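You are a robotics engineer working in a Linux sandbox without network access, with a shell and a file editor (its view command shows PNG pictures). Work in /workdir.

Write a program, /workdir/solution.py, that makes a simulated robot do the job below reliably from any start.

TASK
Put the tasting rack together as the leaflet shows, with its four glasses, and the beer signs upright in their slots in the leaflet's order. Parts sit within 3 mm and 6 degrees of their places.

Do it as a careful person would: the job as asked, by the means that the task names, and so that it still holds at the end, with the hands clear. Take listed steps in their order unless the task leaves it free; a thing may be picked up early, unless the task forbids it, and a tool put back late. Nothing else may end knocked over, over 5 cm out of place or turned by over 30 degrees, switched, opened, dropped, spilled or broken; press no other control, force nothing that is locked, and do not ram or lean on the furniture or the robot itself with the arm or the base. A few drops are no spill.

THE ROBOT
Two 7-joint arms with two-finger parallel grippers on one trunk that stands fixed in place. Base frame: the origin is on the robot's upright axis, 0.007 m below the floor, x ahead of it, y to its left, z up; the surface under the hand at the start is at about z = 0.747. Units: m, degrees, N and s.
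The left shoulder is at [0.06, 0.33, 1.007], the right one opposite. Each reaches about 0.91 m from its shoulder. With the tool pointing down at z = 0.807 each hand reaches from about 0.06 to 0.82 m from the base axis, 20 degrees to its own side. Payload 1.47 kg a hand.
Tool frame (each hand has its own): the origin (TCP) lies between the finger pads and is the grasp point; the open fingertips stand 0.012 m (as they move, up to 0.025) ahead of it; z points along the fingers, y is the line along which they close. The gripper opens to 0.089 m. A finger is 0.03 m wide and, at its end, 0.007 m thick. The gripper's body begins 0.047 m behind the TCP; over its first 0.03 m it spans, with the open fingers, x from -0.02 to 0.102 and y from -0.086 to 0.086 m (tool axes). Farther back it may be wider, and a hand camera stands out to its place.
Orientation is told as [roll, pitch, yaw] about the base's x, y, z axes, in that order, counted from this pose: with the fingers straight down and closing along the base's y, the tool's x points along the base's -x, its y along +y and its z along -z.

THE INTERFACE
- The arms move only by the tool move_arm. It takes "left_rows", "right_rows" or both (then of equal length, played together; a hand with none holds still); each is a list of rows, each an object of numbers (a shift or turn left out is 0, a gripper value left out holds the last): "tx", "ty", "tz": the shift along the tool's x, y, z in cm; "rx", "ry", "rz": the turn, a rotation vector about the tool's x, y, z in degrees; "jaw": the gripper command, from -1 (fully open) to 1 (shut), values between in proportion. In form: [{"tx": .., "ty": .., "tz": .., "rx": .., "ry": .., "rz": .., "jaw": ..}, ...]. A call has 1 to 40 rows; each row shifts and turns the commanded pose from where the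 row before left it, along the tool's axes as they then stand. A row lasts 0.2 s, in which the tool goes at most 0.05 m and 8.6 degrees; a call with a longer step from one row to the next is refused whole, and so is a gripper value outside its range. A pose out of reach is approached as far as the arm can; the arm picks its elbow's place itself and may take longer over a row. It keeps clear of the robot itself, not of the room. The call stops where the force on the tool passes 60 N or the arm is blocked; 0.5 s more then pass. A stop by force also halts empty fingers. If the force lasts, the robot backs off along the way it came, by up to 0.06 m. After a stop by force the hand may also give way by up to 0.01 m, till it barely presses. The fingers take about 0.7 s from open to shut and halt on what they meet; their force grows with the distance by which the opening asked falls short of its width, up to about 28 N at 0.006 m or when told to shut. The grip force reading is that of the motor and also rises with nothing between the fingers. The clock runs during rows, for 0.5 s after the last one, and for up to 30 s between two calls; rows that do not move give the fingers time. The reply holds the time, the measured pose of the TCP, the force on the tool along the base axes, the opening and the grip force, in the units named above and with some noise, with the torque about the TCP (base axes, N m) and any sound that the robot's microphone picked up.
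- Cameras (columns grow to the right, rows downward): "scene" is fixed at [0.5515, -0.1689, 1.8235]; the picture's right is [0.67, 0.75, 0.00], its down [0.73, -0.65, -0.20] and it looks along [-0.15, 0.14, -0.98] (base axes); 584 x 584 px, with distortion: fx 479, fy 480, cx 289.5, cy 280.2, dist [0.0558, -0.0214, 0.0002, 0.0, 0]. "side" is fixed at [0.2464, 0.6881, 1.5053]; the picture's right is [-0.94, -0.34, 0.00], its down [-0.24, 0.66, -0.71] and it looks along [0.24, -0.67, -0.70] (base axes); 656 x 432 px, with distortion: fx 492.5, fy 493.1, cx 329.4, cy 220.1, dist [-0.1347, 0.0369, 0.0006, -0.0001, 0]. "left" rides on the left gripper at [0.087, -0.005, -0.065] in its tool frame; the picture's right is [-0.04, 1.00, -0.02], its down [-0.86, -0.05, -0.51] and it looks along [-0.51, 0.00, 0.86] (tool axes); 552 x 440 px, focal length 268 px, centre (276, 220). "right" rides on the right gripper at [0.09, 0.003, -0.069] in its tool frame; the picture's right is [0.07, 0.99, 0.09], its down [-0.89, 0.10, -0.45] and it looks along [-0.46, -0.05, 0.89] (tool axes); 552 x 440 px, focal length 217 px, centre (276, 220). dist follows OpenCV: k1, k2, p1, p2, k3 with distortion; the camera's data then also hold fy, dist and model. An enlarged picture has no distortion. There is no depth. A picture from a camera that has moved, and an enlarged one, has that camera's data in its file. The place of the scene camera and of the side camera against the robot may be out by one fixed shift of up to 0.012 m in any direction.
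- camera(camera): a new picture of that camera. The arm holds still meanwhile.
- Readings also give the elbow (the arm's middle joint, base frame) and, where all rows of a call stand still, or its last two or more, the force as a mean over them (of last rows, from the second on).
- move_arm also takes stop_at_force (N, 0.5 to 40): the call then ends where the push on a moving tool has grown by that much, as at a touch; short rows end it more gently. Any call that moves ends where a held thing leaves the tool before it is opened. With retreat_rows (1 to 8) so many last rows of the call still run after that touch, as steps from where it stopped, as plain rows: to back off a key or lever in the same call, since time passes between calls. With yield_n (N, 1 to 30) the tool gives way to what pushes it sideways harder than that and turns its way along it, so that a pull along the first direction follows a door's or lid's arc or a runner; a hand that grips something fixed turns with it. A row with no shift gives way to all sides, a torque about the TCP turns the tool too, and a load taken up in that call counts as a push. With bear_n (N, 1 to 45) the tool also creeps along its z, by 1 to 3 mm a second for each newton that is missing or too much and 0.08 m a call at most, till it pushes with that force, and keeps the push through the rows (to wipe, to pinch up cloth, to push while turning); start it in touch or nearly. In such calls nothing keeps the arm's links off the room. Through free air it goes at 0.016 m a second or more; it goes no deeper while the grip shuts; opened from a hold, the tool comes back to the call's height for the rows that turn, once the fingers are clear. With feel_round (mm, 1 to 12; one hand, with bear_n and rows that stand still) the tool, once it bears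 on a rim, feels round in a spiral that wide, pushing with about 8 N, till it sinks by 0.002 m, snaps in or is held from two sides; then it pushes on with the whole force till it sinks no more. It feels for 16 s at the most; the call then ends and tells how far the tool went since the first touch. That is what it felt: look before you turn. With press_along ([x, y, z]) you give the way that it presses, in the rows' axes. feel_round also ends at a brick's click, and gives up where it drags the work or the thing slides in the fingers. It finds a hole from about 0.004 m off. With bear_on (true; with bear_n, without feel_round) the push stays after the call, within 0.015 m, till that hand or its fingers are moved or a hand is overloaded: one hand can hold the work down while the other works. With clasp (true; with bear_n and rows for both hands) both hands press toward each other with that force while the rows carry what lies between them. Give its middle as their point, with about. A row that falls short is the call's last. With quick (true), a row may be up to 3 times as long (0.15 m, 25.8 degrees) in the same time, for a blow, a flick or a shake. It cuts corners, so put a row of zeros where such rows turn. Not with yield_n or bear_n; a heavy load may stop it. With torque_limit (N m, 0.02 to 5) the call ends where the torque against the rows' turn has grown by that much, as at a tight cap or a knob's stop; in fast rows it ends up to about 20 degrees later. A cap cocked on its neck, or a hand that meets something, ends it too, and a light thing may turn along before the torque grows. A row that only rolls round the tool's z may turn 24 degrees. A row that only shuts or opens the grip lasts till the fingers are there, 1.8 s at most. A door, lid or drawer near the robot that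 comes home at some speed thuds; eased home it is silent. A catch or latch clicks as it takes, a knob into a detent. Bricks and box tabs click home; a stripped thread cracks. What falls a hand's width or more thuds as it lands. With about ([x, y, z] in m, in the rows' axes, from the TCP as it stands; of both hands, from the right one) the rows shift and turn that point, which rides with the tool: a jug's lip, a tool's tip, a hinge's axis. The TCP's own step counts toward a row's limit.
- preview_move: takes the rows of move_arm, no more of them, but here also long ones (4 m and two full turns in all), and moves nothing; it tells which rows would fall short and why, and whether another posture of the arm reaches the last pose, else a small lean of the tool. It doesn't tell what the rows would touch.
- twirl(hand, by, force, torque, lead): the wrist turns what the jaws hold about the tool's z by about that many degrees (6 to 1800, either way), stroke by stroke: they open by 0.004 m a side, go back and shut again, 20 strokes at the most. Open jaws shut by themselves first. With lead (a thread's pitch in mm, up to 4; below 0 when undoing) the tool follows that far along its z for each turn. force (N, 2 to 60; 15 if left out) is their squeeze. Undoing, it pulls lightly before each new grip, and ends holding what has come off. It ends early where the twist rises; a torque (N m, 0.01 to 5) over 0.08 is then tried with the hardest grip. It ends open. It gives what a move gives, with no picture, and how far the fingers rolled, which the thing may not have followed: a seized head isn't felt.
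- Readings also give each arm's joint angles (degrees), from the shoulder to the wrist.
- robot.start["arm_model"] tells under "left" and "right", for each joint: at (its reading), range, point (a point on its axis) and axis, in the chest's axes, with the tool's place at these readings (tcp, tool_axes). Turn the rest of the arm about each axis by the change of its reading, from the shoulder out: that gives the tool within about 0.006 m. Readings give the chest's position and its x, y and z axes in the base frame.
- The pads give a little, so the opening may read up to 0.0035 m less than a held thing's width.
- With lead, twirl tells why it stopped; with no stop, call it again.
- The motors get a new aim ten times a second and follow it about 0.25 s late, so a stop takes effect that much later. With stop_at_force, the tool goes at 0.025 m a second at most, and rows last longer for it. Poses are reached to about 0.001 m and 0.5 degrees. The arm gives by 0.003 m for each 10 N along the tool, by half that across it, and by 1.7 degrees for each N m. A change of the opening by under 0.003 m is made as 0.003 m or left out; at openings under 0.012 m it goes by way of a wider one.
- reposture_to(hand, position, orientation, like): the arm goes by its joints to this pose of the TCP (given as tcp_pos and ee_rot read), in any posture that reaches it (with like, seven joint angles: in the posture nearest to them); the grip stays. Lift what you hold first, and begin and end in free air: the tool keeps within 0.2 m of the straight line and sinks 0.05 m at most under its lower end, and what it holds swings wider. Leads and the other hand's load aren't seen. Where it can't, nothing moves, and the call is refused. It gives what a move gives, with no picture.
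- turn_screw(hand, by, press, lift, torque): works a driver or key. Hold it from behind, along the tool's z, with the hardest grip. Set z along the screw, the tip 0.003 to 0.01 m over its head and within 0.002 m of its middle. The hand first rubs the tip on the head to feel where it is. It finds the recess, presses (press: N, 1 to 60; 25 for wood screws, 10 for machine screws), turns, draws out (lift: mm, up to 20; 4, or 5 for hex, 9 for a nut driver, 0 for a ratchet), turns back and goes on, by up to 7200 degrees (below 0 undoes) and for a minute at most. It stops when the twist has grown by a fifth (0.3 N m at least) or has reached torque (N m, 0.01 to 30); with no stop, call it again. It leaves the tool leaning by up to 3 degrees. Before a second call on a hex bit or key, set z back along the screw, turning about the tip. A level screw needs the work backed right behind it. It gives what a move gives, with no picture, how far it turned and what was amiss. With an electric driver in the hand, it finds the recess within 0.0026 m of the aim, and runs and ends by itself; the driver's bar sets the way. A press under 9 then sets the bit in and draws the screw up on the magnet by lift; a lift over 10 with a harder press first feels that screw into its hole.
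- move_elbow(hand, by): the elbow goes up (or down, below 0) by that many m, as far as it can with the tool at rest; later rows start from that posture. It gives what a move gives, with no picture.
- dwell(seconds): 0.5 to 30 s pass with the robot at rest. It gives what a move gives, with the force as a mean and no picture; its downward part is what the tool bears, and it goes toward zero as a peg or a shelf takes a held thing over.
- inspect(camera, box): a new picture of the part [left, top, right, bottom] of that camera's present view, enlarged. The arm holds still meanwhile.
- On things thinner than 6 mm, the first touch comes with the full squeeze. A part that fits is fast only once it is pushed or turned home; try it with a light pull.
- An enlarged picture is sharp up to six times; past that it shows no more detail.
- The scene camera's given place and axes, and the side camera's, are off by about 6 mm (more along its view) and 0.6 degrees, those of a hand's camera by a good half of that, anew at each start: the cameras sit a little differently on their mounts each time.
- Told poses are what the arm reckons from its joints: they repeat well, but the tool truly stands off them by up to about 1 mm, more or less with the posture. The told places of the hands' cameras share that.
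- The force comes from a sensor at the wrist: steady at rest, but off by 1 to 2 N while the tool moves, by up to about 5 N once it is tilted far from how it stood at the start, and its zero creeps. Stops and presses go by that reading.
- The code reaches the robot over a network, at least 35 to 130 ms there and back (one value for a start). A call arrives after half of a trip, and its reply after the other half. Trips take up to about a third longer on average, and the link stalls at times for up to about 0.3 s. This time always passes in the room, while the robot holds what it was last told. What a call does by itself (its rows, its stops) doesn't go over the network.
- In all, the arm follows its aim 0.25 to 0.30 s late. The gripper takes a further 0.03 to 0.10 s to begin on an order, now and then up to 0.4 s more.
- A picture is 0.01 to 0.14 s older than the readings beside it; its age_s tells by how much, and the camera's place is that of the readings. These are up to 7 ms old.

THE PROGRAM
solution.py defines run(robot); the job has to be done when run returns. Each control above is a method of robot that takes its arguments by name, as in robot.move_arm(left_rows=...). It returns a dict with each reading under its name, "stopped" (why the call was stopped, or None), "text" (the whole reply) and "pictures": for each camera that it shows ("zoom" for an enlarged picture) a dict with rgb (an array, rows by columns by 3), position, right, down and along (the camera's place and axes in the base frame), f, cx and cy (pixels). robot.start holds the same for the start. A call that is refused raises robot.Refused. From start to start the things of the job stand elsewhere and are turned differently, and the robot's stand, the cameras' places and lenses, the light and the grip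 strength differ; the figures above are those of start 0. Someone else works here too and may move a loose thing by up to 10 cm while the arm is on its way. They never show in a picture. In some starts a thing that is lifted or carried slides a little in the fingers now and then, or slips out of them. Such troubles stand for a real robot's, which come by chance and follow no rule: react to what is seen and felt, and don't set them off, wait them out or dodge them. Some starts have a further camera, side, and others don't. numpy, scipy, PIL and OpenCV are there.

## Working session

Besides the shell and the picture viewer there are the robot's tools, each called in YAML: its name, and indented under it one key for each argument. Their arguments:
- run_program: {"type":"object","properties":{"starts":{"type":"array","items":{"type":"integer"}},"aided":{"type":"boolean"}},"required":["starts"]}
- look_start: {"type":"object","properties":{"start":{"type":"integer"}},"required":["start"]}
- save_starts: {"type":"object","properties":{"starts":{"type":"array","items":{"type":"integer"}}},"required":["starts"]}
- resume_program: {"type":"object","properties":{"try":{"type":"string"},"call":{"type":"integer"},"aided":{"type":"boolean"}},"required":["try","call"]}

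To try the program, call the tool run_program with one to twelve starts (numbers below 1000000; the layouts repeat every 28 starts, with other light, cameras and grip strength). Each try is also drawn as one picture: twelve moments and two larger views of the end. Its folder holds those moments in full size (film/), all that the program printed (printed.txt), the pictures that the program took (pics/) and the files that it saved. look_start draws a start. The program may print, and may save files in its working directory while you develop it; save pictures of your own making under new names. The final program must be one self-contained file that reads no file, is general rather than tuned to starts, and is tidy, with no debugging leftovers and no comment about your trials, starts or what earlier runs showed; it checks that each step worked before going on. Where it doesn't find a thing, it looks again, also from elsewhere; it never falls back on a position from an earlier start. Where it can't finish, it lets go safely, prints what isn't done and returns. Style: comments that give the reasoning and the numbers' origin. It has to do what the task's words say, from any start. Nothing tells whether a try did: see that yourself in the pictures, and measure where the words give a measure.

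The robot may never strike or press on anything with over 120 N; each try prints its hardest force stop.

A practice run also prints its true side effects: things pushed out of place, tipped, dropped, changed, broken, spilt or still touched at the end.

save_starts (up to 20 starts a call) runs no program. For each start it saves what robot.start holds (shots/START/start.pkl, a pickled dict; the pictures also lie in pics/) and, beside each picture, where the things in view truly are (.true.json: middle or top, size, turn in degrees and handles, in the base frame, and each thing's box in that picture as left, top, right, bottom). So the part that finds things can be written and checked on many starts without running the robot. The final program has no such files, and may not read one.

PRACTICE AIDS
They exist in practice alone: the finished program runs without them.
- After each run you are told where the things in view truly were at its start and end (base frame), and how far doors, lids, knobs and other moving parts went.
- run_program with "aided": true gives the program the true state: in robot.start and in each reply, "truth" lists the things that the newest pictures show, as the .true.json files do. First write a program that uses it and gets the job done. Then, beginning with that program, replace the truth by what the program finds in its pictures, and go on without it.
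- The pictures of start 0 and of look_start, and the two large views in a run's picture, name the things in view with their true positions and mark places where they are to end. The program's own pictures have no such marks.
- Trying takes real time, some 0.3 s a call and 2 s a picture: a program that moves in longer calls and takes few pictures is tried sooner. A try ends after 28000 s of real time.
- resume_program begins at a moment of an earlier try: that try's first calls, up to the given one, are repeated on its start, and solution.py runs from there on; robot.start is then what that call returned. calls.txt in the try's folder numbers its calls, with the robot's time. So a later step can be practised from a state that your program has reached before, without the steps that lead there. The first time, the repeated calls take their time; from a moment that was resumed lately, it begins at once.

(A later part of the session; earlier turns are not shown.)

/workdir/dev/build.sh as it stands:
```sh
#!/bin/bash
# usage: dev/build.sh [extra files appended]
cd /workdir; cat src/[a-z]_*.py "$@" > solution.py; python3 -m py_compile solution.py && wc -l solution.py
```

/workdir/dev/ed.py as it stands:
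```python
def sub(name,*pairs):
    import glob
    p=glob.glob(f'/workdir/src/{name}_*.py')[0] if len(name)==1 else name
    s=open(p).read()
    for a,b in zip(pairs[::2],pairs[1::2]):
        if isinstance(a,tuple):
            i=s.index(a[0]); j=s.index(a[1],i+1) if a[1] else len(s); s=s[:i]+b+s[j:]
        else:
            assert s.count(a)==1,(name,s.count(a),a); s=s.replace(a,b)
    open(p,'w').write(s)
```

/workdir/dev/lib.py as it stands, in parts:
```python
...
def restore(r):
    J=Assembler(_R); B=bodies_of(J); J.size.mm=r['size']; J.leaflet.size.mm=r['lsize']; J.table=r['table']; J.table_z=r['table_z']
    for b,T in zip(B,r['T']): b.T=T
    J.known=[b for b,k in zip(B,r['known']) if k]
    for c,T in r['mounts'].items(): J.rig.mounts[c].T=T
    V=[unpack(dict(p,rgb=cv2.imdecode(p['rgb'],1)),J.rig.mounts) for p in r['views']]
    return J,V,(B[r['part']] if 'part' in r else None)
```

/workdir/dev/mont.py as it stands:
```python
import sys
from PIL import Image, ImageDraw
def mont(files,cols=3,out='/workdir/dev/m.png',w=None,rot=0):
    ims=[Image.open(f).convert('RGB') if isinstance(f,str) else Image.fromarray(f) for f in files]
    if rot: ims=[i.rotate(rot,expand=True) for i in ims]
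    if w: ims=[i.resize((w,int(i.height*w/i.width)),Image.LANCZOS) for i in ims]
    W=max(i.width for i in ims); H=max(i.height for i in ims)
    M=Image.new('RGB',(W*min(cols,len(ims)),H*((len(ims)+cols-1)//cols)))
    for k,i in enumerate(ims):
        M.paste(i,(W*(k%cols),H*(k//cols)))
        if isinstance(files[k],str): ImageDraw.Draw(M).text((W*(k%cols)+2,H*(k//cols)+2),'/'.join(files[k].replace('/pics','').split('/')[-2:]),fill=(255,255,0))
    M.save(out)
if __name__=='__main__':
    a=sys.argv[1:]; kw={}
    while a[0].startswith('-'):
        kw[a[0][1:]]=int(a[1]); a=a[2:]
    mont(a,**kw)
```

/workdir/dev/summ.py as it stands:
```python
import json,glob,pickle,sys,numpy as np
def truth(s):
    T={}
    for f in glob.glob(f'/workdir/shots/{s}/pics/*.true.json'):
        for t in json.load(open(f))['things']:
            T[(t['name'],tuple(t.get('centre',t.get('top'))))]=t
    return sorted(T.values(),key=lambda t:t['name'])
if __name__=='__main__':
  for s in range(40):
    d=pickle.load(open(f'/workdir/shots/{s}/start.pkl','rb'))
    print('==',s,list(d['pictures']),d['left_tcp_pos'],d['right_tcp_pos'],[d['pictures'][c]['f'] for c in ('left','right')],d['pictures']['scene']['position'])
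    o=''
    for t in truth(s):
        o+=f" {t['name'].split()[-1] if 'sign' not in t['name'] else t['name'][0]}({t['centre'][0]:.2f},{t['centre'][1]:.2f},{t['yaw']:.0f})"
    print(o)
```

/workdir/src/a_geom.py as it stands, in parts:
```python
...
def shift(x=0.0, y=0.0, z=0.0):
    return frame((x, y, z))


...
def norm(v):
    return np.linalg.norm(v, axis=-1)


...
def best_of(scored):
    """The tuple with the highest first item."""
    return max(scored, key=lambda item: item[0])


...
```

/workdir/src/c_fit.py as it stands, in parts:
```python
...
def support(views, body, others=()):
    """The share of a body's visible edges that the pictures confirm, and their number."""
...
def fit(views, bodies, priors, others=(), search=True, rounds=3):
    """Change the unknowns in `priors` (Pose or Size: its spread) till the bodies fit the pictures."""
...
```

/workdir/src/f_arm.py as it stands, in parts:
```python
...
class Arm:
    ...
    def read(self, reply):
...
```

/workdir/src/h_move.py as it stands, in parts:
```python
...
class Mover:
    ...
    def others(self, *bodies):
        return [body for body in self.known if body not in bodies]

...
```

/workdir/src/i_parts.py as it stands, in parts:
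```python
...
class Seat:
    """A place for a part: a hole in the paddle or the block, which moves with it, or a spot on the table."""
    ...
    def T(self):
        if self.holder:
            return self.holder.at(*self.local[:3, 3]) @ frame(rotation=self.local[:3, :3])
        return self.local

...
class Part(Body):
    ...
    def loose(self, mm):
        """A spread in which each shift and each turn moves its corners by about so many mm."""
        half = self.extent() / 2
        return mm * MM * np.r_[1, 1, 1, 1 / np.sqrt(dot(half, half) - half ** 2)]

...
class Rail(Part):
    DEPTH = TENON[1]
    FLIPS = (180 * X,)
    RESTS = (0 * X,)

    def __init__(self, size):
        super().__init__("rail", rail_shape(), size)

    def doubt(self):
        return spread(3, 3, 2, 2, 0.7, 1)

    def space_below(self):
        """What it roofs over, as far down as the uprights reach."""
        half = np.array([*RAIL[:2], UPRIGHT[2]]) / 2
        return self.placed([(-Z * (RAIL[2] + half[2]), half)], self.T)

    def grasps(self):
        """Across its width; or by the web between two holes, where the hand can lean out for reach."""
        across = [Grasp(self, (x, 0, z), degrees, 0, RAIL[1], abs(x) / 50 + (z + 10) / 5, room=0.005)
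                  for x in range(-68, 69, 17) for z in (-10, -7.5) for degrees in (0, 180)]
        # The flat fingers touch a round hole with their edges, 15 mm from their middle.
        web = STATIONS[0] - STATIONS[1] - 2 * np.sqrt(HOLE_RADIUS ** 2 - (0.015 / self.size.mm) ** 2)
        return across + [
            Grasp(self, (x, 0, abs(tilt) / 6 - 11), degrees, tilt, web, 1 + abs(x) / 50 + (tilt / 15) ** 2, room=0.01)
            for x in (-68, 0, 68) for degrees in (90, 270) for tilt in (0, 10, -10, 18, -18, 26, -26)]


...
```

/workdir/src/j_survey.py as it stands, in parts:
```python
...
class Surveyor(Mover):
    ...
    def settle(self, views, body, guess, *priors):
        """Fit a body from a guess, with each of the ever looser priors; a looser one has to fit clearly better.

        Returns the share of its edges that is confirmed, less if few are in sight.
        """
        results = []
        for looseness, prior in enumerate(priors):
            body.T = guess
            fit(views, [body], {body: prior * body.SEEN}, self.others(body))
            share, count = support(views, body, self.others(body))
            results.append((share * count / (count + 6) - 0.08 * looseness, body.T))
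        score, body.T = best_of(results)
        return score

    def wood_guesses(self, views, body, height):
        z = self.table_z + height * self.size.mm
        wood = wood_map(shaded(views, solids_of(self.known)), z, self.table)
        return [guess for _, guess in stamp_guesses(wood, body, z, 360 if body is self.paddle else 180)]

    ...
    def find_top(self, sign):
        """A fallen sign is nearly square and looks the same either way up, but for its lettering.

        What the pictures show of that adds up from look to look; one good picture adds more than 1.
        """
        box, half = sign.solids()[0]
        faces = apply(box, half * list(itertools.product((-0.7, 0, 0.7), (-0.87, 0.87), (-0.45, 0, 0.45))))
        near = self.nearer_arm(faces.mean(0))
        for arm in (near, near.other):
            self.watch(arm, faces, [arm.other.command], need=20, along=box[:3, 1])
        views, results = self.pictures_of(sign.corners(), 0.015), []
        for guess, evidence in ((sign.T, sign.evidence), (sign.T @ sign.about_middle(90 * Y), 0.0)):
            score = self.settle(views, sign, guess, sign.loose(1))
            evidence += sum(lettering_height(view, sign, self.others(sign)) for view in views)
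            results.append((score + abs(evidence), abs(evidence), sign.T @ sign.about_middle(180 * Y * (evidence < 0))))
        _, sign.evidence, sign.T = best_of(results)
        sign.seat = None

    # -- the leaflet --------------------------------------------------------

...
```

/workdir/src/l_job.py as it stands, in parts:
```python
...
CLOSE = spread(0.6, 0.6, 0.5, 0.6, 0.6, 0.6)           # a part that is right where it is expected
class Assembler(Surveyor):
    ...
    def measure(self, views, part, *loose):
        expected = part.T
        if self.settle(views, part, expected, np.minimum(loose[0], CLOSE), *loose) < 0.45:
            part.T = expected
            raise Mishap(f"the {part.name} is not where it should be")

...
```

```bash
cd /workdir && cat runs/02[0-9]_*/log.txt runs/030_*/log.txt | grep MISHAP | cut -d' ' -f2- | sed -E 's/^ *[0-9]+ +[0-9]+ //; s/^ *[0-9]+ //; s/[0-9]+ mm/N mm/' | cut -c1-70 | sort | uniq -c | sort -rn | head -30; cat > dev/t30.py <<'EOF'
exec(open('/workdir/dev/lib.py').read())
for d in sys.argv[1:]:
    R=pickle.load(open(d+'/rec.pkl','rb')); out=[]
    for k,r in enumerate(R):
        if r['tag'] in('measure','guess') and r.get('part')==4:
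            J,V,p=restore(r); T=p.T
            pr=r.get('prior') or (p.loose(1.5),p.loose(5))
            s=[J.settle(V,p,T@shift(x=x*J.size.mm),np.minimum(pr[0],CLOSE),*pr) for x in (0,-68,68)]
            out.append('%s%d %.2f/%.2f'%(r['tag'][0],k,s[0],max(s[1:])))
    print(d[5:],*out,sep=' | ')
EOF
python3 dev/t30.py runs/039_start280 runs/030_start9? runs/029_start8?
```

```text
     23 MISHAP no place for the left hand to wait
     12 MISHAP dropped on purpose
     10 MISHAP the glass is not where it should be
      8 MISHAP no hand can bring the glass to its place
      7 MISHAP the sign slipped out of the fingers
      3 MISHAP the rail slipped out of the fingers
      2 MISHAP the upright slipped out of the fingers
      2 MISHAP the sign does not go in
      1 MISHAP the upright is not where it should be
      1 MISHAP the upright does not go in
      1 MISHAP the signs cannot be matched with the leaflet
      1 MISHAP the sign did not come up
      1 MISHAP the right arm stopped: stopped in row 9 (right hand): the held 
      1 MISHAP the right arm stopped: stopped in row 4 (right hand): the held 
      1 MISHAP the right arm stopped: stopped in row 19 (right hand): the arm 
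      1 MISHAP the right arm stopped: stopped in row 18 (right hand): the held
      1 MISHAP the right arm stopped: stopped in row 1 (right hand): the arm w
      1 MISHAP the paddle is not where it was
      1 MISHAP the left arm stopped: stopped in row 6 (left hand): the held th
      1 MISHAP the glass does not go in
      1 MISHAP the glass did not come up
      1 MISHAP the glass could not be fitted
      1 MISHAP the fourth glass cannot be found
      1 MISHAP the fingers met something on their way to the sign
      1 MISHAP the block cannot be found
      1 MISHAP no free way for the left hand
039_start280 | g14 0.80/0.49 | m29 0.74/0.48 | m31 0.66/0.90 | m33 0.32/0.29 | g34 0.23/0.22 | g35 0.23/0.25 | g37 0.28/0.29 | g38 0.21/0.24 | g40 0.78/0.64 | m41 0.87/0.72 | m43 0.87/0.72 | m45 0.93/0.72
030_start90 | g13 0.92/0.63 | m28 0.93/0.79 | m30 0.91/0.75 | m32 0.92/0.76
030_start91 | g14 0.92/0.61 | m29 0.94/0.79 | m31 0.90/0.80 | m33 0.91/0.74
030_start92 | g14 0.92/0.56 | m29 0.95/0.86 | m31 0.89/0.76 | m33 0.94/0.76
030_start93 | g14 0.89/0.65 | m31 0.93/0.73 | m33 0.90/0.74 | m35 0.90/0.77
030_start94 | g14 0.95/0.61 | m29 0.93/0.76 | m31 0.92/0.79 | m33 0.95/0.77
030_start95 | g13 0.91/0.68 | m38 0.94/0.70 | m40 0.94/0.74 | m42 0.94/0.71
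030_start96 | g16 0.93/0.70 | m35 0.94/0.81 | m37 0.93/0.73 | m39 0.92/0.69
029_start80 | g14 0.97/0.65 | m29 0.92/0.78 | m31 0.94/0.78 | m33 0.96/0.79
029_start81 | g14 0.89/0.63 | m35 0.96/0.81 | m37 0.93/0.70 | m39 0.94/0.75
029_start82 | g14 0.90/0.58 | m29 0.95/0.83 | m31 0.93/0.79 | m33 0.95/0.77
029_start83 | g14 0.93/0.64 | m29 0.94/0.81 | m31 0.91/0.79 | m33 0.93/0.77
029_start84 | g14 0.88/0.55 | m29 0.93/0.81 | m31 0.82/0.77 | m33 0.93/0.77
029_start85 | g14 0.93/0.63 | m29 0.93/0.80 | m31 0.89/0.72 | m33 0.95/0.76
029_start86 | g14 0.97/0.73 | m31 0.96/0.85 | m33 0.95/0.75 | m35 0.94/0.68
```

```bash
cd /workdir && grep -n "class Body" -A14 src/c_fit.py && cat > /tmp/e5.py <<'EOF'
exec(open('dev/ed.py').read())
sub('j',('        results = []\n        for looseness','    def wood_guesses'),
'''        def fitted(start, prior, handicap):
            body.T = start
            fit(views, [body], {body: prior * body.SEEN}, self.others(body))
            share, count = support(views, body, self.others(body))
            return share * count / (count + 6) - handicap, body.T

        score, T = best_of(fitted(guess, prior, 0.08 * looseness) for looseness, prior in enumerate(priors))
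        rivals = [fitted(T @ shift(x * body.size.mm), priors[-1], 0.06) for x in body.REPEATS]
        score, body.T = best_of([(score, T), *rivals])
        return score

''','''        sign.seat = None

''','''        sign.seat = sign.seat and Seat(sign.T, sign.seat.holder)

''')
sub('i','''    RESTS = (0 * X,)
''','''    RESTS = (0 * X,)
    REPEATS = (68, -68)                                 # from one glass hole to the next
''')
sub('l',('        expected = part.T\n        if self.settle','            part.T = expected'),
'''        expected = part.T
        score = self.settle(views, part, expected, np.minimum(loose[0], CLOSE), *loose)
        if score < 0.45 or norm(part.T[:3, 3] - expected[:3, 3]) > 0.04:
''')
EOF
python3 /tmp/e5.py
```

```text
25:class Body(Pose):
26-    SEEN = np.ones(6)           # the shifts and turns that show in a picture
27-
28-    def __init__(self, name, shape, size, T=None):
29-        super().__init__(T)
30-        self.name, self.shape, self.size = name, shape, size
31-
32-    def placed(self, boxes, T):
33-        return [(T @ frame(centre * self.size.mm), half * self.size.mm) for centre, half in boxes]
34-
35-    def solids(self):
36-        return self.placed(self.shape.solids, self.T)
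37-
38-    def bulk(self, T=None):
39-        return self.placed(self.shape.solids + self.shape.keep_out, self.T if T is None else T)
```

```bash
cd /workdir && cat > /tmp/e6.py <<'EOF'
exec(open('dev/ed.py').read())
sub('c','''show in a picture

    def __init__(self, name''','''show in a picture
    REPEATS = ()                # the shifts along its x (mm) after which most of its edges still match

    def __init__(self, name''')
EOF
python3 /tmp/e6.py; cat > dev/t30.py <<'EOF'
exec(open('/workdir/dev/lib.py').read())
n=0
for d in sys.argv[1:]:
    R=pickle.load(open(d+'/rec.pkl','rb')); out=[]
    for k,r in enumerate(R):
        if r['tag'] in('measure','guess') and r.get('part')==4:
            J,V,p=restore(r); T=p.T; n+=1
            pr=r.get('prior') or (p.loose(1.5),p.loose(5))
            s=J.settle(V,p,T,np.minimum(pr[0],CLOSE),*pr)
            if norm(p.T[:3,3]-T[:3,3])>0.04: print(d,r['tag'],k,s)
print(n)
EOF
time python3 dev/t30.py runs/039_* runs/030_* runs/029_* runs/028_* runs/027_*
```

```text
runs/039_start280 measure 29 0.8753295533039955
runs/039_start280 measure 31 0.8382408032922128
runs/039_start280 guess 34 0.22890524387966588
runs/039_start280 guess 38 0.30581546145392674
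runs/027_start51 guess 30 0.19546001340687086
222
real	1m15.678s
user	2m9.887s
sys	0m0.968s
```

```bash
cd /workdir && dev/build.sh dev/dbg.py dev/under.py
```

```text
2830 solution.py
```

run_program:
  starts: [281,282,287,288,289,291]
  aided: true

```text
start 281: the program ran to its end; ended at 1437 s after 653 calls; force stops 0; side effects: none; picture: runs/040_start281/film.png
truly, at the start (base frame, m): tasting paddle middle [0.45, 0.063, 0.749], turned 81.0 degrees; rack upright middle [0.385, -0.348, 0.779], turned 86.0 degrees; rack upright middle [0.487, -0.355, 0.779], turned 86.0 degrees; glass rail middle [0.579, 0.124, 0.758], turned 107.0 degrees; tasting glass middle [0.287, 0.117, 0.787], turned -171.0 degrees; tasting glass middle [0.489, 0.472, 0.787], turned 28.0 degrees; tasting glass middle [0.391, 0.385, 0.787], turned 105.0 degrees; tasting glass middle [0.632, 0.336, 0.787], turned -2.0 degrees; red beer sign middle [0.416, -0.268, 0.771], turned 86.0 degrees; green beer sign middle [0.363, -0.264, 0.771], turned 86.0 degrees; yellow beer sign middle [0.521, -0.276, 0.771], turned -94.0 degrees; black beer sign middle [0.468, -0.272, 0.771], turned -94.0 degrees; wooden rest middle [0.577, 0.102, 0.746], turned -99.0 degrees; slotted block middle [0.439, -0.306, 0.749], turned -94.0 degrees
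truly, at the end (base frame, m): tasting paddle middle [0.456, 0.068, 0.749], turned 79.0 degrees; rack upright middle [0.401, -0.114, 0.779], turned 79.0 degrees; rack upright middle [0.456, 0.178, 0.779], turned 80.0 degrees; glass rail middle [0.428, 0.032, 0.805], turned 79.0 degrees; tasting glass middle [0.287, 0.117, 0.787], turned -171.0 degrees; tasting glass middle [0.489, 0.472, 0.787], turned 28.0 degrees; tasting glass middle [0.391, 0.385, 0.787], turned 105.0 degrees; tasting glass middle [0.632, 0.336, 0.787], turned -2.0 degrees; red beer sign middle [0.465, -0.078, 0.771], turned 79.0 degrees; green beer sign middle [0.478, -0.012, 0.771], turned 79.0 degrees; yellow beer sign middle [0.491, 0.054, 0.771], turned 79.0 degrees; black beer sign middle [0.503, 0.12, 0.771], turned -101.0 degrees; slotted block middle [0.439, -0.306, 0.749], turned -94.0 degrees; wooden rest middle [0.577, 0.102, 0.746], turned -98.0 degrees; rack leaflet middle [0.777, -0.019, 0.867], turned -85.0 degrees
Looking again: no stroke on purpose.
Looking again: no stroke on purpose.
Looking again: no stroke on purpose.
Looking again: the fingers met something on their way to the sign.
Looking again: the fingers met something on their way to the sign.
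Looking again: the fingers met something on their way to the sign.
Looking again: no place for the right hand to wait.
Looking again: the fingers met something on their way to the sign.
installed True
installed True
installed True
installed True
Giving up: end of the drop test.
Not in place: glass, glass, glass, glass.
BAD by/1gr u[(0.4), (0.4)] r[(0.8)] s[(1.0), (0.9), (0.9), (1.1)] g[(161.8), (157.6), (180.4), (222.1)]

start 282: the program ran to its end; ended at 1734 s after 891 calls; force stops 0; side effects: none; picture: runs/040_start282/film.png
truly, at the start (base frame, m): tasting paddle middle [0.465, 0.016, 0.75], turned 91.0 degrees; rack upright middle [0.479, -0.383, 0.779], turned 53.0 degrees; rack upright middle [0.558, -0.441, 0.779], turned 53.0 degrees; glass rail middle [0.688, -0.043, 0.759], turned -80.0 degrees; tasting glass middle [0.483, 0.257, 0.787], turned -97.0 degrees; tasting glass middle [0.37, 0.328, 0.787], turned 50.0 degrees; tasting glass middle [0.675, 0.312, 0.787], turned -39.0 degrees; tasting glass middle [0.756, 0.211, 0.787], turned -140.0 degrees; red beer sign middle [0.627, -0.394, 0.771], turned 53.0 degrees; green beer sign middle [0.504, -0.303, 0.771], turned 53.0 degrees; yellow beer sign middle [0.586, -0.364, 0.771], turned 53.0 degrees; black beer sign middle [0.545, -0.333, 0.771], turned 53.0 degrees; slotted block middle [0.545, -0.376, 0.75], turned -127.0 degrees; wooden rest middle [0.681, -0.047, 0.747], turned -83.0 degrees
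truly, at the end (base frame, m): tasting paddle middle [0.473, 0.016, 0.75], turned 96.0 degrees; rack upright middle [0.471, -0.169, 0.779], turned 96.0 degrees; rack upright middle [0.442, 0.118, 0.779], turned 96.0 degrees; glass rail middle [0.457, -0.025, 0.804], turned -84.0 degrees; tasting glass middle [0.483, 0.257, 0.787], turned -97.0 degrees; tasting glass middle [0.37, 0.328, 0.787], turned 50.0 degrees; tasting glass middle [0.675, 0.312, 0.787], turned -39.0 degrees; tasting glass middle [0.756, 0.211, 0.787], turned -140.0 degrees; red beer sign middle [0.522, -0.116, 0.771], turned 96.0 degrees; green beer sign middle [0.516, -0.052, 0.771], turned -84.0 degrees; yellow beer sign middle [0.509, 0.013, 0.771], turned 96.0 degrees; black beer sign middle [0.502, 0.078, 0.771], turned 96.0 degrees; slotted block middle [0.545, -0.375, 0.75], turned -127.0 degrees; wooden rest middle [0.68, -0.047, 0.747], turned -83.0 degrees
Looking again: no stroke on purpose.
Looking again: no stroke on purpose.
Looking again: no stroke on purpose.
installed True
Looking again: no hand can bring the sign to its place.
installed True
installed True
Looking again: no hand can bring the sign to its place.
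Looking again: no hand can bring the sign to its place.
Looking again: no hand can bring the sign to its place.
installed True
Giving up: end of the drop test.
Not in place: glass, glass, glass, glass.
BAD bygr u[(0.6), (0.6)] r[(1.2)] s[(1.2), (1.3), (1.6), (1.3)] g[(189.9), (252.6), (316.1), (380.1)]

start 287: the program ran to its end; ended at 2235 s after 1132 calls; force stops 0; side effects: none; picture: runs/040_start287/film.png
truly, at the start (base frame, m): tasting paddle middle [0.542, 0.134, 0.744], turned -80.0 degrees; rack upright middle [0.673, -0.269, 0.772], turned 123.0 degrees; rack upright middle [0.753, -0.216, 0.772], turned 123.0 degrees; glass rail middle [0.667, 0.081, 0.754], turned 81.0 degrees; tasting glass middle [0.451, 0.544, 0.78], turned -91.0 degrees; tasting glass middle [0.571, 0.482, 0.78], turned -173.0 degrees; tasting glass middle [0.419, 0.173, 0.78], turned 168.0 degrees; tasting glass middle [0.499, 0.368, 0.78], turned 23.0 degrees; red beer sign middle [0.65, -0.192, 0.764], turned 123.0 degrees; green beer sign middle [0.608, -0.219, 0.764], turned 123.0 degrees; yellow beer sign middle [0.733, -0.137, 0.764], turned -57.0 degrees; black beer sign middle [0.692, -0.164, 0.764], turned -57.0 degrees; slotted block middle [0.689, -0.206, 0.744], turned -57.0 degrees; wooden rest middle [0.678, 0.083, 0.742], turned -80.0 degrees; rack leaflet middle [0.839, 0.254, 0.87], turned -76.0 degrees
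truly, at the end (base frame, m): tasting paddle middle [0.515, 0.139, 0.744], turned -75.0 degrees; rack upright middle [0.487, 0.316, 0.772], turned 105.0 degrees; rack upright middle [0.561, 0.046, 0.772], turned 105.0 degrees; glass rail middle [0.524, 0.181, 0.797], turned -75.0 degrees; tasting glass middle [0.451, 0.544, 0.78], turned -91.0 degrees; tasting glass middle [0.571, 0.482, 0.78], turned -173.0 degrees; tasting glass middle [0.414, 0.173, 0.78], turned 168.0 degrees; tasting glass middle [0.498, 0.37, 0.78], turned 23.0 degrees; red beer sign middle [0.447, 0.259, 0.764], turned 105.0 degrees; green beer sign middle [0.611, -0.22, 0.764], turned 123.0 degrees; yellow beer sign middle [0.49, 0.21, 0.755], turned 25.0 degrees; black beer sign middle [0.497, 0.075, 0.764], turned 106.0 degrees; slotted block middle [0.692, -0.206, 0.744], turned -56.0 degrees
Looking again: no stroke on purpose.
Looking again: no stroke on purpose.
Looking again: no stroke on purpose.
Looking again: the sign slipped out of the fingers.
Looking again: no stroke on purpose.
Looking again: no stroke on purpose.
Looking again: no stroke on purpose.
installed False
Looking again: a sign lies in the sign's place.
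Looking again: a sign lies in the sign's place.
Looking again: a sign lies in the sign's place.
Looking again: the fingers met something on their way to the sign.
Looking again: the fingers met something on their way to the sign.
Looking again: the fingers met something on their way to the sign.
Looking again: the fingers met something on their way to the sign.
Looking again: the fingers met something on their way to the sign.
Looking again: the fingers met something on their way to the sign.
Looking again: a sign lies in the sign's place.
Looking again: a sign lies in the sign's place.
Looking again: a sign lies in the sign's place.
installed False
installed True
Looking again: the fingers met something on their way to the sign.
Looking again: the fingers met something on their way to the sign.
Looking again: the fingers met something on their way to the sign.
Looking again: the paddle is not where it was.
Looking again: the right arm stopped: it ended elsewhere.
installed True
Giving up: end of the drop test.
Not in place: sign, sign, glass, glass, glass, glass.
BAD bby/90r u[(0.6), (0.6)] r[(0.8)] s[(0.7), (63.4), (30.6), (0.8)] g[(159.8), (121.7), (110.0), (98.8)]

start 288: the program ran to its end; ended at 2021 s after 972 calls; force stops 0; side effects: none; picture: runs/040_start288/film.png
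truly, at the start (base frame, m): tasting paddle middle [0.409, -0.033, 0.743], turned -84.0 degrees; rack upright middle [0.348, -0.466, 0.772], turned 110.0 degrees; rack upright middle [0.442, -0.431, 0.772], turned 110.0 degrees; glass rail middle [0.656, -0.203, 0.749], turned -79.0 degrees; tasting glass middle [0.432, 0.317, 0.781], turned 89.0 degrees; tasting glass middle [0.555, 0.243, 0.781], turned 21.0 degrees; tasting glass middle [0.607, 0.351, 0.781], turned 21.0 degrees; tasting glass middle [0.709, 0.165, 0.781], turned -105.0 degrees; red beer sign middle [0.343, -0.382, 0.764], turned 110.0 degrees; green beer sign middle [0.392, -0.364, 0.764], turned -70.0 degrees; yellow beer sign middle [0.294, -0.4, 0.764], turned -70.0 degrees; black beer sign middle [0.441, -0.347, 0.764], turned 110.0 degrees; slotted block middle [0.38, -0.406, 0.743], turned -70.0 degrees; wooden rest middle [0.619, -0.142, 0.741], turned -100.0 degrees
truly, at the end (base frame, m): tasting paddle middle [0.394, -0.005, 0.743], turned -79.0 degrees; rack upright middle [0.376, 0.182, 0.772], turned 102.0 degrees; rack upright middle [0.434, -0.104, 0.772], turned 102.0 degrees; glass rail middle [0.405, 0.039, 0.798], turned -78.0 degrees; tasting glass middle [0.432, 0.317, 0.781], turned 89.0 degrees; tasting glass middle [0.555, 0.243, 0.781], turned 21.0 degrees; tasting glass middle [0.607, 0.351, 0.781], turned 21.0 degrees; tasting glass middle [0.709, 0.165, 0.781], turned -105.0 degrees; red beer sign middle [0.331, 0.125, 0.764], turned 101.0 degrees; green beer sign middle [0.344, 0.061, 0.764], turned -78.0 degrees; yellow beer sign middle [0.357, -0.004, 0.764], turned 102.0 degrees; black beer sign middle [0.37, -0.07, 0.764], turned 101.0 degrees; slotted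 block middle [0.38, -0.406, 0.743], turned -70.0 degrees; wooden rest middle [0.619, -0.142, 0.741], turned -100.0 degrees
Looking again: no stroke on purpose.
Looking again: no stroke on purpose.
Looking again: no stroke on purpose.
Looking again: the sign is not where it should be.
installed True
Looking again: the sign is not where it should be.
Looking again: the paddle is not where it was.
Looking again: the paddle is not where it was.
Looking again: the paddle is not where it was.
Looking again: the paddle is not where it was.
Looking again: the paddle is not where it was.
Looking again: the paddle is not where it was.
installed True
Looking again: the fingers met something on their way to the sign.
installed True
installed True
Giving up: end of the drop test.
Not in place: glass, glass, glass, glass.
BAD bygr u[(0.4), (0.4)] r[(0.6)] s[(1.0), (0.4), (0.8), (0.4)] g[(328.3), (276.9), (233.0), (187.8)]

start 289: the program ran to its end; ended at 1604 s after 771 calls; force stops 0; side effects: none; picture: runs/040_start289/film.png
truly, at the start (base frame, m): tasting paddle middle [0.549, 0.047, 0.743], turned -83.0 degrees; rack upright middle [0.62, -0.327, 0.774], turned 99.0 degrees; rack upright middle [0.726, -0.311, 0.774], turned 99.0 degrees; glass rail middle [0.67, 0.066, 0.753], turned 93.0 degrees; tasting glass middle [0.537, 0.319, 0.783], turned 138.0 degrees; tasting glass middle [0.612, 0.372, 0.783], turned -149.0 degrees; tasting glass middle [0.406, 0.198, 0.783], turned 89.0 degrees; tasting glass middle [0.416, 0.345, 0.783], turned 126.0 degrees; red beer sign middle [0.632, -0.239, 0.766], turned 99.0 degrees; green beer sign middle [0.687, -0.23, 0.766], turned 99.0 degrees; yellow beer sign middle [0.743, -0.221, 0.766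], turned 99.0 degrees; black beer sign middle [0.577, -0.247, 0.766], turned 99.0 degrees; slotted block middle [0.666, -0.271, 0.743], turned -81.0 degrees; wooden rest middle [0.686, 0.076, 0.74], turned -77.0 degrees
truly, at the end (base frame, m): tasting paddle middle [0.55, 0.047, 0.743], turned -84.0 degrees; rack upright middle [0.548, 0.248, 0.774], turned 97.0 degrees; rack upright middle [0.584, -0.064, 0.774], turned 96.0 degrees; glass rail middle [0.567, 0.092, 0.802], turned 97.0 degrees; tasting glass middle [0.537, 0.319, 0.783], turned 138.0 degrees; tasting glass middle [0.612, 0.372, 0.783], turned -149.0 degrees; tasting glass middle [0.406, 0.198, 0.783], turned 89.0 degrees; tasting glass middle [0.416, 0.345, 0.783], turned 126.0 degrees; red beer sign middle [0.495, 0.191, 0.766], turned 96.0 degrees; green beer sign middle [0.503, 0.121, 0.766], turned 96.0 degrees; yellow beer sign middle [0.511, 0.049, 0.766], turned 97.0 degrees; black beer sign middle [0.519, -0.021, 0.766], turned 96.0 degrees; slotted block middle [0.666, -0.273, 0.743], turned -80.0 degrees; rack leaflet middle [0.883, 0.194, 0.87], turned -92.0 degrees; wooden rest middle [0.686, 0.076, 0.74], turned -77.0 degrees
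Looking again: no stroke on purpose.
Looking again: no stroke on purpose.
Looking again: no stroke on purpose.
installed True
Looking again: no hand can bring the sign to its place.
Looking again: no hand can bring the sign to its place.
Looking again: no hand can bring the sign to its place.
installed True
Looking again: the sign is not where it should be.
installed True
Looking again: no hand can bring the sign to its place.
Looking again: no hand can bring the sign to its place.
Looking again: no hand can bring the sign to its place.
installed True
Giving up: end of the drop test.
Not in place: glass, glass, glass, glass.
BAD bygr u[(1.0), (1.0)] r[(1.4)] s[(0.8), (1.1), (0.9), (0.8)] g[(273.3), (217.3), (172.4), (124.2)]

start 291: the program ran to its end; ended at 1685 s after 765 calls; force stops 0; side effects: none; picture: runs/040_start291/film.png
truly, at the start (base frame, m): tasting paddle middle [0.544, 0.017, 0.753], turned -103.0 degrees; rack upright middle [0.536, -0.321, 0.781], turned -96.0 degrees; rack upright middle [0.629, -0.333, 0.781], turned 82.0 degrees; glass rail middle [0.715, 0.045, 0.762], turned 61.0 degrees; tasting glass middle [0.749, 0.264, 0.788], turned 130.0 degrees; tasting glass middle [0.547, 0.347, 0.788], turned -112.0 degrees; tasting glass middle [0.46, 0.227, 0.788], turned 25.0 degrees; tasting glass middle [0.65, 0.394, 0.788], turned 5.0 degrees; red beer sign middle [0.616, -0.256, 0.773], turned -98.0 degrees; green beer sign middle [0.52, -0.243, 0.773], turned 82.0 degrees; yellow beer sign middle [0.568, -0.249, 0.773], turned 82.0 degrees; black beer sign middle [0.665, -0.262, 0.773], turned -98.0 degrees; slotted block middle [0.588, -0.285, 0.753], turned -98.0 degrees; wooden rest middle [0.691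, 0.036, 0.751], turned -104.0 degrees
truly, at the end (base frame, m): tasting paddle middle [0.544, 0.018, 0.753], turned -104.0 degrees; rack upright middle [0.604, 0.183, 0.781], turned -104.0 degrees; rack upright middle [0.539, -0.082, 0.781], turned 76.0 degrees; glass rail middle [0.572, 0.051, 0.805], turned 76.0 degrees; tasting glass middle [0.749, 0.264, 0.788], turned 130.0 degrees; tasting glass middle [0.547, 0.347, 0.788], turned -112.0 degrees; tasting glass middle [0.46, 0.227, 0.788], turned 25.0 degrees; tasting glass middle [0.65, 0.394, 0.788], turned 5.0 degrees; red beer sign middle [0.542, 0.153, 0.773], turned 76.0 degrees; green beer sign middle [0.528, 0.093, 0.773], turned -104.0 degrees; yellow beer sign middle [0.513, 0.033, 0.773], turned -104.0 degrees; black beer sign middle [0.498, -0.027, 0.773], turned -103.0 degrees; slotted block middle [0.588, -0.285, 0.753], turned -98.0 degrees; wooden rest middle [0.69, 0.037, 0.751], turned -104.0 degrees
Looking again: no stroke on purpose.
Looking again: no stroke on purpose.
Looking again: no stroke on purpose.
Looking again: the fingers met something on their way to the sign.
installed True
installed True
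installed True
Looking again: no hand can bring the sign to its place.
Looking again: no hand can bring the sign to its place.
Looking again: no hand can bring the sign to its place.
installed True
Giving up: end of the drop test.
Not in place: glass, glass, glass, glass.
BAD bygr u[(0.2), (0.2)] r[(1.0)] s[(0.7), (0.4), (0.3), (0.8)] g[(281.6), (231.9), (189.4), (160.0)]
```

```bash
cd /workdir && for s in 288 287; do grep "PLAN sign\|PLAN rail\|MISHAP\|LIES\|STROKE\|DROP\|INSTALLED\|find_holder" runs/040_start$s/log.txt | awk '$1>170' | sed -E 's/ +/ /g' | cut -c1-130; echo; done
```

```text
 171 332 PLAN sign 1.49 right w5 (0, 0, 0) [ 0. 0. 46.] from [ 0.373 -0.028 0.753] to [ 0.373 -0.029 0.753] paddle 
 182 354 DROP 2 [-1. 6. 12.]
 209 388 LIES#72 [ 23. -21. 3.] [-0. 1. -0.]
 209 388 MISHAP no stroke on purpose
 220 406 LIES#75 [ 23. -21. 2.] [-0.1 1. -0. ]
 220 406 MISHAP no stroke on purpose
 233 423 LIES#79 [ 23. -21. 2.] [-0.1 1. -0. ]
 233 423 MISHAP no stroke on purpose
 236 432 STROKE dig out
 236 432 PLAN rail 1.83 right w58 (0, 0, 0) [ 0. 0. 14.] from [0.425 0.009 0.805] to [ 0.566 -0.372 0.747] None 
 254 470 LIES#84 [ 24. -21. 1.] [-0. 1. -0.]
 254 470 PLAN sign 12.44 left w46 (90, 54, 0) [ 0. 24. 26.] from [ 0.374 -0.019 0.754] to [ 0.326 -0.256 0.744] None RELAY
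 274 539 MISHAP the sign is not where it should be
 292 563 PLAN sign 3.31 right w5 (180, -24, 0) [10. -0. 37.] from [ 0.321 -0.254 0.743] to [ 0.293 -0.399 0.753] block 
 309 590 PLAN rail 1.94 right w58 (0, 0, 0) [ 0. 0. 14.] from [ 0.567 -0.373 0.747] to [0.424 0.009 0.805] paddle 
 327 623 PLAN sign 4.86 right w46 (270, -24, 0) [ 0. 9. 35.] from [ 0.294 -0.399 0.753] to [ 0.372 -0.028 0.753] paddle 
 345 659 INSTALLED True
 345 659 PLAN sign 1.68 left w5 (0, 0, 0) [ 0. 0. 46.] from [0.36 0.103 0.753] to [0.36 0.102 0.753] paddle 
 354 682 DROP 0 [ 2. 6. 26.]
 408 773 LIES#131 [-79. -12. 4.] [-0. 1. 0.]
 408 773 STROKE left axis [-0. -0.26 -0.97] y [ 1. -0. 0.] way [-43. -25. 0.]
 418 807 LIES#133 [-116. -33. 3.] [ 0. 1. -0.]
 418 807 STROKE left axis [-0. -0.26 -0.97] y [ 1. -0. 0.] way [-17. -30. 0.]
 474 900 LIES#153 [-130. -57. 2.] [ 0. 1. -0.]
 474 900 PLAN sign 16.73 left w46 (90, 90, 0) [ 0. 22. 12.] from [0.326 0.125 0.755] to [0.546 0.096 0.738] None RELAY
 491 965 LIES#156 [-64. 152. -17.] [0. 1. 0.]
 491 965 PLAN sign 7.18 right w46 (270, -45, 0) [ 0. 23. 28.] from [0.546 0.096 0.737] to [0.36 0.102 0.753] paddle 
 499 989 MISHAP the sign is not where it should be
 520 1017 LIES#167 [-84. 87. -16.] [-0. 1. -0.]
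 520 1017 PLAN sign 16.10 left w42 (90, 72, 90) [ 7. 24. 12.] from [0.482 0.109 0.737] to [0.606 0.108 0.738] None RELAY
 537 1084 LIES#170 [-75. 208. -17.] [0. 1. 0.]
 537 1084 PLAN sign 7.15 left w46 (270, -45, 0) [ 0. 23. 28.] from [0.607 0.109 0.737] to [0.36 0.102 0.753] paddle 
 548 1118 MISHAP the paddle is not where it was
 557 1142 find_holder#173 True 2 ('paddle', array([0.385, 0.034, 0.753]), 'lean 0', [('l', '0.93/65'), ('s', '1.00/37')], array([-
 563 1150 LIES#176 [-26. 230. -15.] [-0. 1. -0.]
 563 1150 PLAN sign 10.56 left w46 (270, -36, 0) [ 0. 22. 31.] from [0.607 0.11 0.739] to [0.522 0.032 0.744] None RELAY
 579 1210 PLAN sign 2.32 left w5 (180, 0, 0) [ 0. 0. 46.] from [0.522 0.031 0.744] to [0.331 0.124 0.753] paddle 
 589 1233 MISHAP the paddle is not where it was
 597 1251 find_holder#181 True 2 ('paddle', array([0.386, 0.035, 0.753]), 'lean 0', [('l', '0.98/59'), ('s', '1.00/26')], array([-
 599 1251 PLAN sign 2.51 right w5 (180, 0, 0) [ 0. 0. 46.] from [0.521 0.031 0.746] to [0.331 0.125 0.753] paddle 
 609 1277 MISHAP the paddle is not where it was
 617 1295 find_holder#185 True 2 ('paddle', array([0.385, 0.032, 0.753]), 'lean 0', [('l', '0.97/44'), ('s', '0.94/18')], array([-
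 620 1299 PLAN sign 2.68 left w5 (180, -12, 0) [ 5. -0. 45.] from [0.52 0.031 0.746] to [0.331 0.122 0.753] paddle 
 630 1322 MISHAP the paddle is not where it was
 638 1339 find_holder#189 True 2 ('paddle', array([0.386, 0.035, 0.753]), 'lean 0', [('l', '0.98/60'), ('s', '1.00/24')], array([-
 640 1339 PLAN sign 2.83 left w5 (180, 0, 0) [ 0. 0. 46.] from [0.521 0.031 0.745] to [0.331 0.125 0.753] paddle 
 649 1359 MISHAP the paddle is not where it was
 657 1376 find_holder#193 True 2 ('paddle', array([0.386, 0.035, 0.753]), 'lean 0', [('l', '0.98/60'), ('s', '1.00/25')], array([-
 659 1376 PLAN sign 2.95 right w5 (180, 0, 0) [ 0. 0. 46.] from [0.52 0.03 0.745] to [0.331 0.125 0.753] paddle 
 669 1402 MISHAP the paddle is not where it was
 674 1417 STROKE dig out
 677 1428 find_holder#197 True 2 ('paddle', array([0.386, 0.032, 0.753]), 'lean 0', [('l', '0.96/66'), ('s', '0.00/0')], array([-7
 677 1428 PLAN rail 1.95 right w58 (0, 0, 0) [ 0. 0. 14.] from [0.406 0.037 0.805] to [ 0.57 -0.376 0.747] None 
 696 1474 PLAN sign 3.90 right w46 (270, -12, 0) [ 0. 5. 36.] from [0.52 0.031 0.745] to [ 0.295 -0.4 0.753] block 
 715 1512 PLAN rail 2.00 right w58 (0, 0, 0) [ 0. 0. 14.] from [ 0.57 -0.376 0.747] to [0.404 0.038 0.805] paddle 
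 738 1552 PLAN sign 4.31 right w46 (270, -12, 0) [ 0. 5. 36.] from [ 0.295 -0.4 0.753] to [0.33 0.126 0.753] paddle 
 756 1585 INSTALLED True
 756 1585 PLAN sign 1.78 left w5 (180, 0, 0) [ 0. 0. 46.] from [0.342 0.06 0.753] to [0.342 0.059 0.753] paddle 
 766 1607 DROP 1 [ 1. 7. 22.]
 804 1666 LIES#235 [-15. -10. 4.] [ 0. -1. -0.]
 804 1666 STROKE left axis [-0. 0.77 -0.64] y [-0. 0.64 0.77] way [-25. -43. 0.]
 813 1703 LIES#237 [-41. -53. 4.] [ 0. -1. -0.]
 813 1703 PLAN sign 17.09 right w46 (90, -126, 0) [ -0. -24. -2.] from [0.315 0.064 0.757] to [ 0.578 -0.368 0.738] None RELAY
 827 1775 LIES#240 [454. 102. -16.] [-0. -1. -0.]
 827 1775 PLAN sign 6.78 right w46 (90, -45, 0) [ -0. -23. 28.] from [ 0.579 -0.368 0.738] to [0.344 0.06 0.753] paddle 
 834 1794 MISHAP the fingers met something on their way to the sign
 861 1823 LIES#253 [455. 99. -18.] [ 0. -1. 0.]
 861 1823 PLAN sign 7.52 right w46 (90, -45, 0) [ -0. -23. 28.] from [ 0.577 -0.369 0.736] to [0.344 0.06 0.753] paddle 
 887 1871 INSTALLED True
 887 1871 PLAN sign 1.76 right w5 (0, 0, 0) [ 0. 0. 46.] from [ 0.369 -0.069 0.753] to [ 0.368 -0.069 0.753] paddle 
 896 1890 DROP 3 [-4. 4. 26.]
 924 1926 LIES#273 [120. -24. 4.] [ 0. 1. -0.]
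 924 1926 STROKE right axis [ 0. 0. -1.] y [ 1. -0. 0.] way [ -0. -50. 0.]
 948 1970 LIES#284 [119. -73. -4.] [0.2 0.9 0.4]
 948 1970 PLAN sign 7.52 left w46 (270, -36, 0) [ 0. 22. 31.] from [ 0.328 -0.09 0.745] to [ 0.37 -0.069 0.753] paddle 
 966 2012 INSTALLED True
 966 2012 MISHAP end of the drop test

 172 340 PLAN sign 1.97 right w5 (0, 0, 0) [ 0. 0. 42.] from [ 0.693 -0.164 0.753] to [0.519 0.073 0.753] paddle 
 189 368 PLAN sign 1.57 left w5 (0, 0, 0) [ 0. 0. 42.] from [0.508 0.136 0.753] to [0.508 0.136 0.753] paddle 
 199 389 DROP 2 [-4. 5. 15.]
 240 432 LIES#81 [ 20. -22. 2.] [ 0.1 1. -0. ]
 240 432 MISHAP no stroke on purpose
 247 448 LIES#83 [ 19. -22. 2.] [ 0.1 1. -0. ]
 247 448 MISHAP no stroke on purpose
 253 456 LIES#85 [ 19. -22. 3.] [ 0. 1. -0.]
 253 456 MISHAP no stroke on purpose
 256 462 STROKE dig out
 256 462 PLAN rail 3.65 right w56 (180, 0, 0) [-63. 0. 12.] from [0.555 0.176 0.803] to [ 0.665 -0.27 0.765] None 
 294 535 LIES#100 [ 19. -24. 1.] [0. 1. 0.]
 294 535 PLAN sign 11.31 left w44 (90, 54, 0) [ 0. 24. 34.] from [0.506 0.15 0.754] to [ 0.43 -0.024 0.745] None RELAY
 312 600 PLAN sign 1.23 right w5 (0, 0, 0) [ 0. 0. 39.] from [ 0.43 -0.024 0.75 ] to [ 0.609 -0.22 0.753] block 
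 334 642 PLAN rail 3.44 right w56 (180, 0, 0) [-63. 0. 12.] from [ 0.666 -0.269 0.766] to [0.555 0.176 0.804] paddle 
 351 672 PLAN sign 2.16 right w5 (0, 0, 0) [ 0. 0. 45.] from [ 0.61 -0.22 0.754] to [0.507 0.136 0.753] paddle 
 361 694 MISHAP the sign slipped out of the fingers
 392 752 LIES#127 [-41. -9. 3.] [ 0. 1. -0.]
 392 752 MISHAP no stroke on purpose
 405 770 LIES#133 [-41. -7. 3.] [-0. 1. -0.]
 405 770 MISHAP no stroke on purpose
 414 784 LIES#135 [-40. -8. 3.] [-0. 1. 0.]
 414 784 MISHAP no stroke on purpose
 417 791 INSTALLED False
 417 791 MISHAP a sign lies in the sign's place
 420 791 MISHAP a sign lies in the sign's place
 426 797 MISHAP a sign lies in the sign's place
 432 803 MISHAP a sign lies in the sign's place
 435 809 STROKE dig out
 435 809 PLAN rail 3.67 right w56 (180, 0, 0) [-63. 0. 12.] from [0.555 0.176 0.804] to [ 0.666 -0.269 0.765] None 
 453 852 PLAN sign 4.20 right w44 (270, 0, 0) [ 0. 0. 37.] from [0.496 0.198 0.756] to [ 0.609 -0.219 0.753] block 
 459 866 MISHAP the fingers met something on their way to the sign
 464 871 PLAN sign 5.18 right w44 (270, 12, 0) [-0. -5. 36.] from [0.497 0.198 0.754] to [ 0.609 -0.219 0.753] block 
 469 880 MISHAP the fingers met something on their way to the sign
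 476 885 PLAN sign 5.61 right w44 (270, 12, 0) [-0. -5. 36.] from [0.496 0.199 0.753] to [ 0.609 -0.219 0.753] block 
 481 895 MISHAP the fingers met something on their way to the sign
 507 933 PLAN sign 5.49 right w44 (90, 12, 0) [ 0. 5. 36.] from [0.495 0.2 0.753] to [ 0.609 -0.219 0.753] block 
 513 950 MISHAP the fingers met something on their way to the sign
 522 961 PLAN sign 5.90 right w44 (90, 12, 0) [ 0. 5. 36.] from [0.496 0.2 0.753] to [ 0.609 -0.219 0.753] block 
 528 973 MISHAP the fingers met something on their way to the sign
 536 982 PLAN sign 6.73 right w44 (90, 12, 0) [ 0. 5. 36.] from [0.496 0.2 0.753] to [ 0.609 -0.219 0.753] block 
 542 999 MISHAP the fingers met something on their way to the sign
 547 1004 PLAN sign 9.71 left w5 (0, 36, 0) [15. 0. 40.] from [0.497 0.2 0.753] to [0.508 0.135 0.753] paddle RELAY
 565 1049 PLAN sign 3.35 right w5 (0, 0, 0) [ 0. 0. 39.] from [0.506 0.138 0.754] to [ 0.609 -0.219 0.753] block 
 586 1089 PLAN rail 3.39 right w56 (180, 0, 0) [-63. 0. 12.] from [ 0.667 -0.269 0.766] to [0.553 0.177 0.804] paddle 
 603 1120 MISHAP a sign lies in the sign's place
 610 1133 MISHAP a sign lies in the sign's place
 620 1151 MISHAP a sign lies in the sign's place
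 623 1159 INSTALLED False
 623 1159 PLAN sign 1.65 left w5 (0, 0, 0) [ 0. 0. 45.] from [0.515 0.076 0.753] to [0.515 0.076 0.753] paddle 
 632 1174 DROP 3 [-1. 7. 27.]
 658 1203 LIES#208 [ 95. -44. 2.] [-0. 1. 0.]
 658 1203 PLAN sign 6.81 left w44 (270, -45, 0) [ 0. 24. 28.] from [0.517 0.087 0.755] to [0.515 0.076 0.753] paddle 
 676 1242 INSTALLED True
 676 1242 PLAN sign 1.97 left w5 (0, 0, 0) [ 0. 0. 45.] from [0.485 0.263 0.753] to [0.485 0.263 0.753] paddle 
 686 1265 DROP 0 [3. 5. 9.]
 706 1279 LIES#226 [-89. -15. 5.] [-0.1 1. 0. ]
 706 1279 STROKE left axis [-0. -0.26 -0.97] y [ 1. -0. 0.] way [-25. -43. 0.]
 742 1362 LIES#238 [-90. -16. 5.] [-0.1 1. 0. ]
 742 1362 STROKE left axis [-0. -0.26 -0.97] y [ 1. -0. 0.] way [-25. -43. 0.]
 767 1424 LIES#247 [-92. -21. 4.] [-0. 1. 0.1]
 767 1424 STROKE left axis [-0. -0.26 -0.97] y [ 1. -0. 0.] way [ -0. -50. 0.]
 803 1492 LIES#259 [-93. -33. 2.] [ 0. 1. -0.]
 803 1492 STROKE left axis [ 0. 0. -1.] y [ 1. -0. 0.] way [-25. -43. 0.]
 811 1510 LIES#261 [-92. -33. 2.] [-0. 1. 0.]
 811 1510 STROKE left axis [ 0. 0. -1.] y [ 1. -0. 0.] way [-25. -43. 0.]
 818 1522 LIES#263 [-92. -32. 1.] [0. 1. 0.]
 818 1522 STROKE left axis [ 0. 0. -1.] y [ 1. -0. 0.] way [-25. -43. 0.]
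 825 1534 LIES#265 [-92. -31. 2.] [0. 1. 0.]
 825 1534 STROKE left axis [ 0. 0. -1.] y [ 1. -0. 0.] way [-25. -43. 0.]
 832 1546 LIES#267 [-92. -31. 2.] [0. 1. 0.]
 832 1546 STROKE left axis [ 0. 0. -1.] y [ 1. -0. 0.] way [-25. -43. 0.]
 888 1650 LIES#286 [-111. -64. 2.] [ 0. 1. -0.]
 888 1650 PLAN sign 19.93 left w44 (90, 90, 0) [ 0. 22. 12.] from [0.447 0.269 0.755] to [ 0.418 -0.016 0.739] None RELAY
 894 1690 MISHAP the fingers met something on their way to the sign
 974 1812 LIES#313 [-100. -61. 1.] [-0. 1. -0.]
 974 1812 PLAN sign 20.55 left w44 (90, 90, 0) [ 0. 22. 12.] from [0.452 0.259 0.755] to [ 0.418 -0.016 0.739] None RELAY
 980 1853 MISHAP the fingers met something on their way to the sign
 986 1861 LIES#316 [-89. -63. 1.] [-0. 1. -0.]
 986 1861 PLAN sign 22.64 left w44 (90, 90, 0) [ 0. 22. 20.] from [0.451 0.249 0.754] to [ 0.418 -0.016 0.739] None RELAY
 992 1899 MISHAP the fingers met something on their way to the sign
 998 1907 LIES#319 [-76. -62. 2.] [-0. 1. -0.]
 998 1907 STROKE left axis [ 0. 0. -1.] y [0. 1. 0.] way [-30. -17. 0.]
1004 1954 STROKE dig out
1004 1954 PLAN rail 3.62 right w56 (180, 0, 0) [-63. 0. 12.] from [0.553 0.177 0.804] to [ 0.667 -0.27 0.765] None 
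1008 1967 MISHAP the paddle is not where it was
1011 1970 find_holder#321 True 2 ('paddle', array([0.507, 0.177, 0.753]), 'lean 0', [('l', '0.90/42'), ('s', '0.90/10')], array([-
1016 1981 PLAN rail 3.79 right w56 (0, 0, 0) [ 0. 0. 12.] from [0.524 0.18 0.803] to [ 0.667 -0.27 0.765] None 
1034 2014 LIES#326 [-96. -36. 2.] [ 0. 1. -0.]
1034 2014 PLAN sign 17.71 left w40 (270, -72, 90) [ 7. 25. 12.] from [0.439 0.256 0.755] to [ 0.466 -0.076 0.739] None RELAY
1048 2078 LIES#329 [ 240. -121. -15.] [ 0. 1. -0.]
1048 2078 PLAN sign 8.29 right w44 (270, -45, 0) [ 0. 24. 37.] from [ 0.465 -0.076 0.739] to [ 0.653 -0.193 0.753] block 
1072 2141 PLAN rail 3.29 right w56 (0, 0, 0) [63. 0. 12.] from [ 0.67 -0.269 0.765] to [0.525 0.183 0.804] paddle 
1080 2151 MISHAP the right arm stopped: it ended elsewhere
1082 2156 MISHAP the right arm stopped: stopped in row 1 (right hand): the arm was blocked (forearm on something outside); the com
1091 2166 PLAN rail 5.90 right w28 (270, 10, 0) [-0. -4. 16.] from [ 0.67 -0.27 0.765] to [0.525 0.183 0.804] paddle 
1108 2195 PLAN sign 3.53 right w5 (0, -12, 0) [-5. 0. 45.] from [ 0.653 -0.193 0.754] to [0.448 0.259 0.753] paddle 
1126 2226 INSTALLED True
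1126 2226 MISHAP end of the drop test
```

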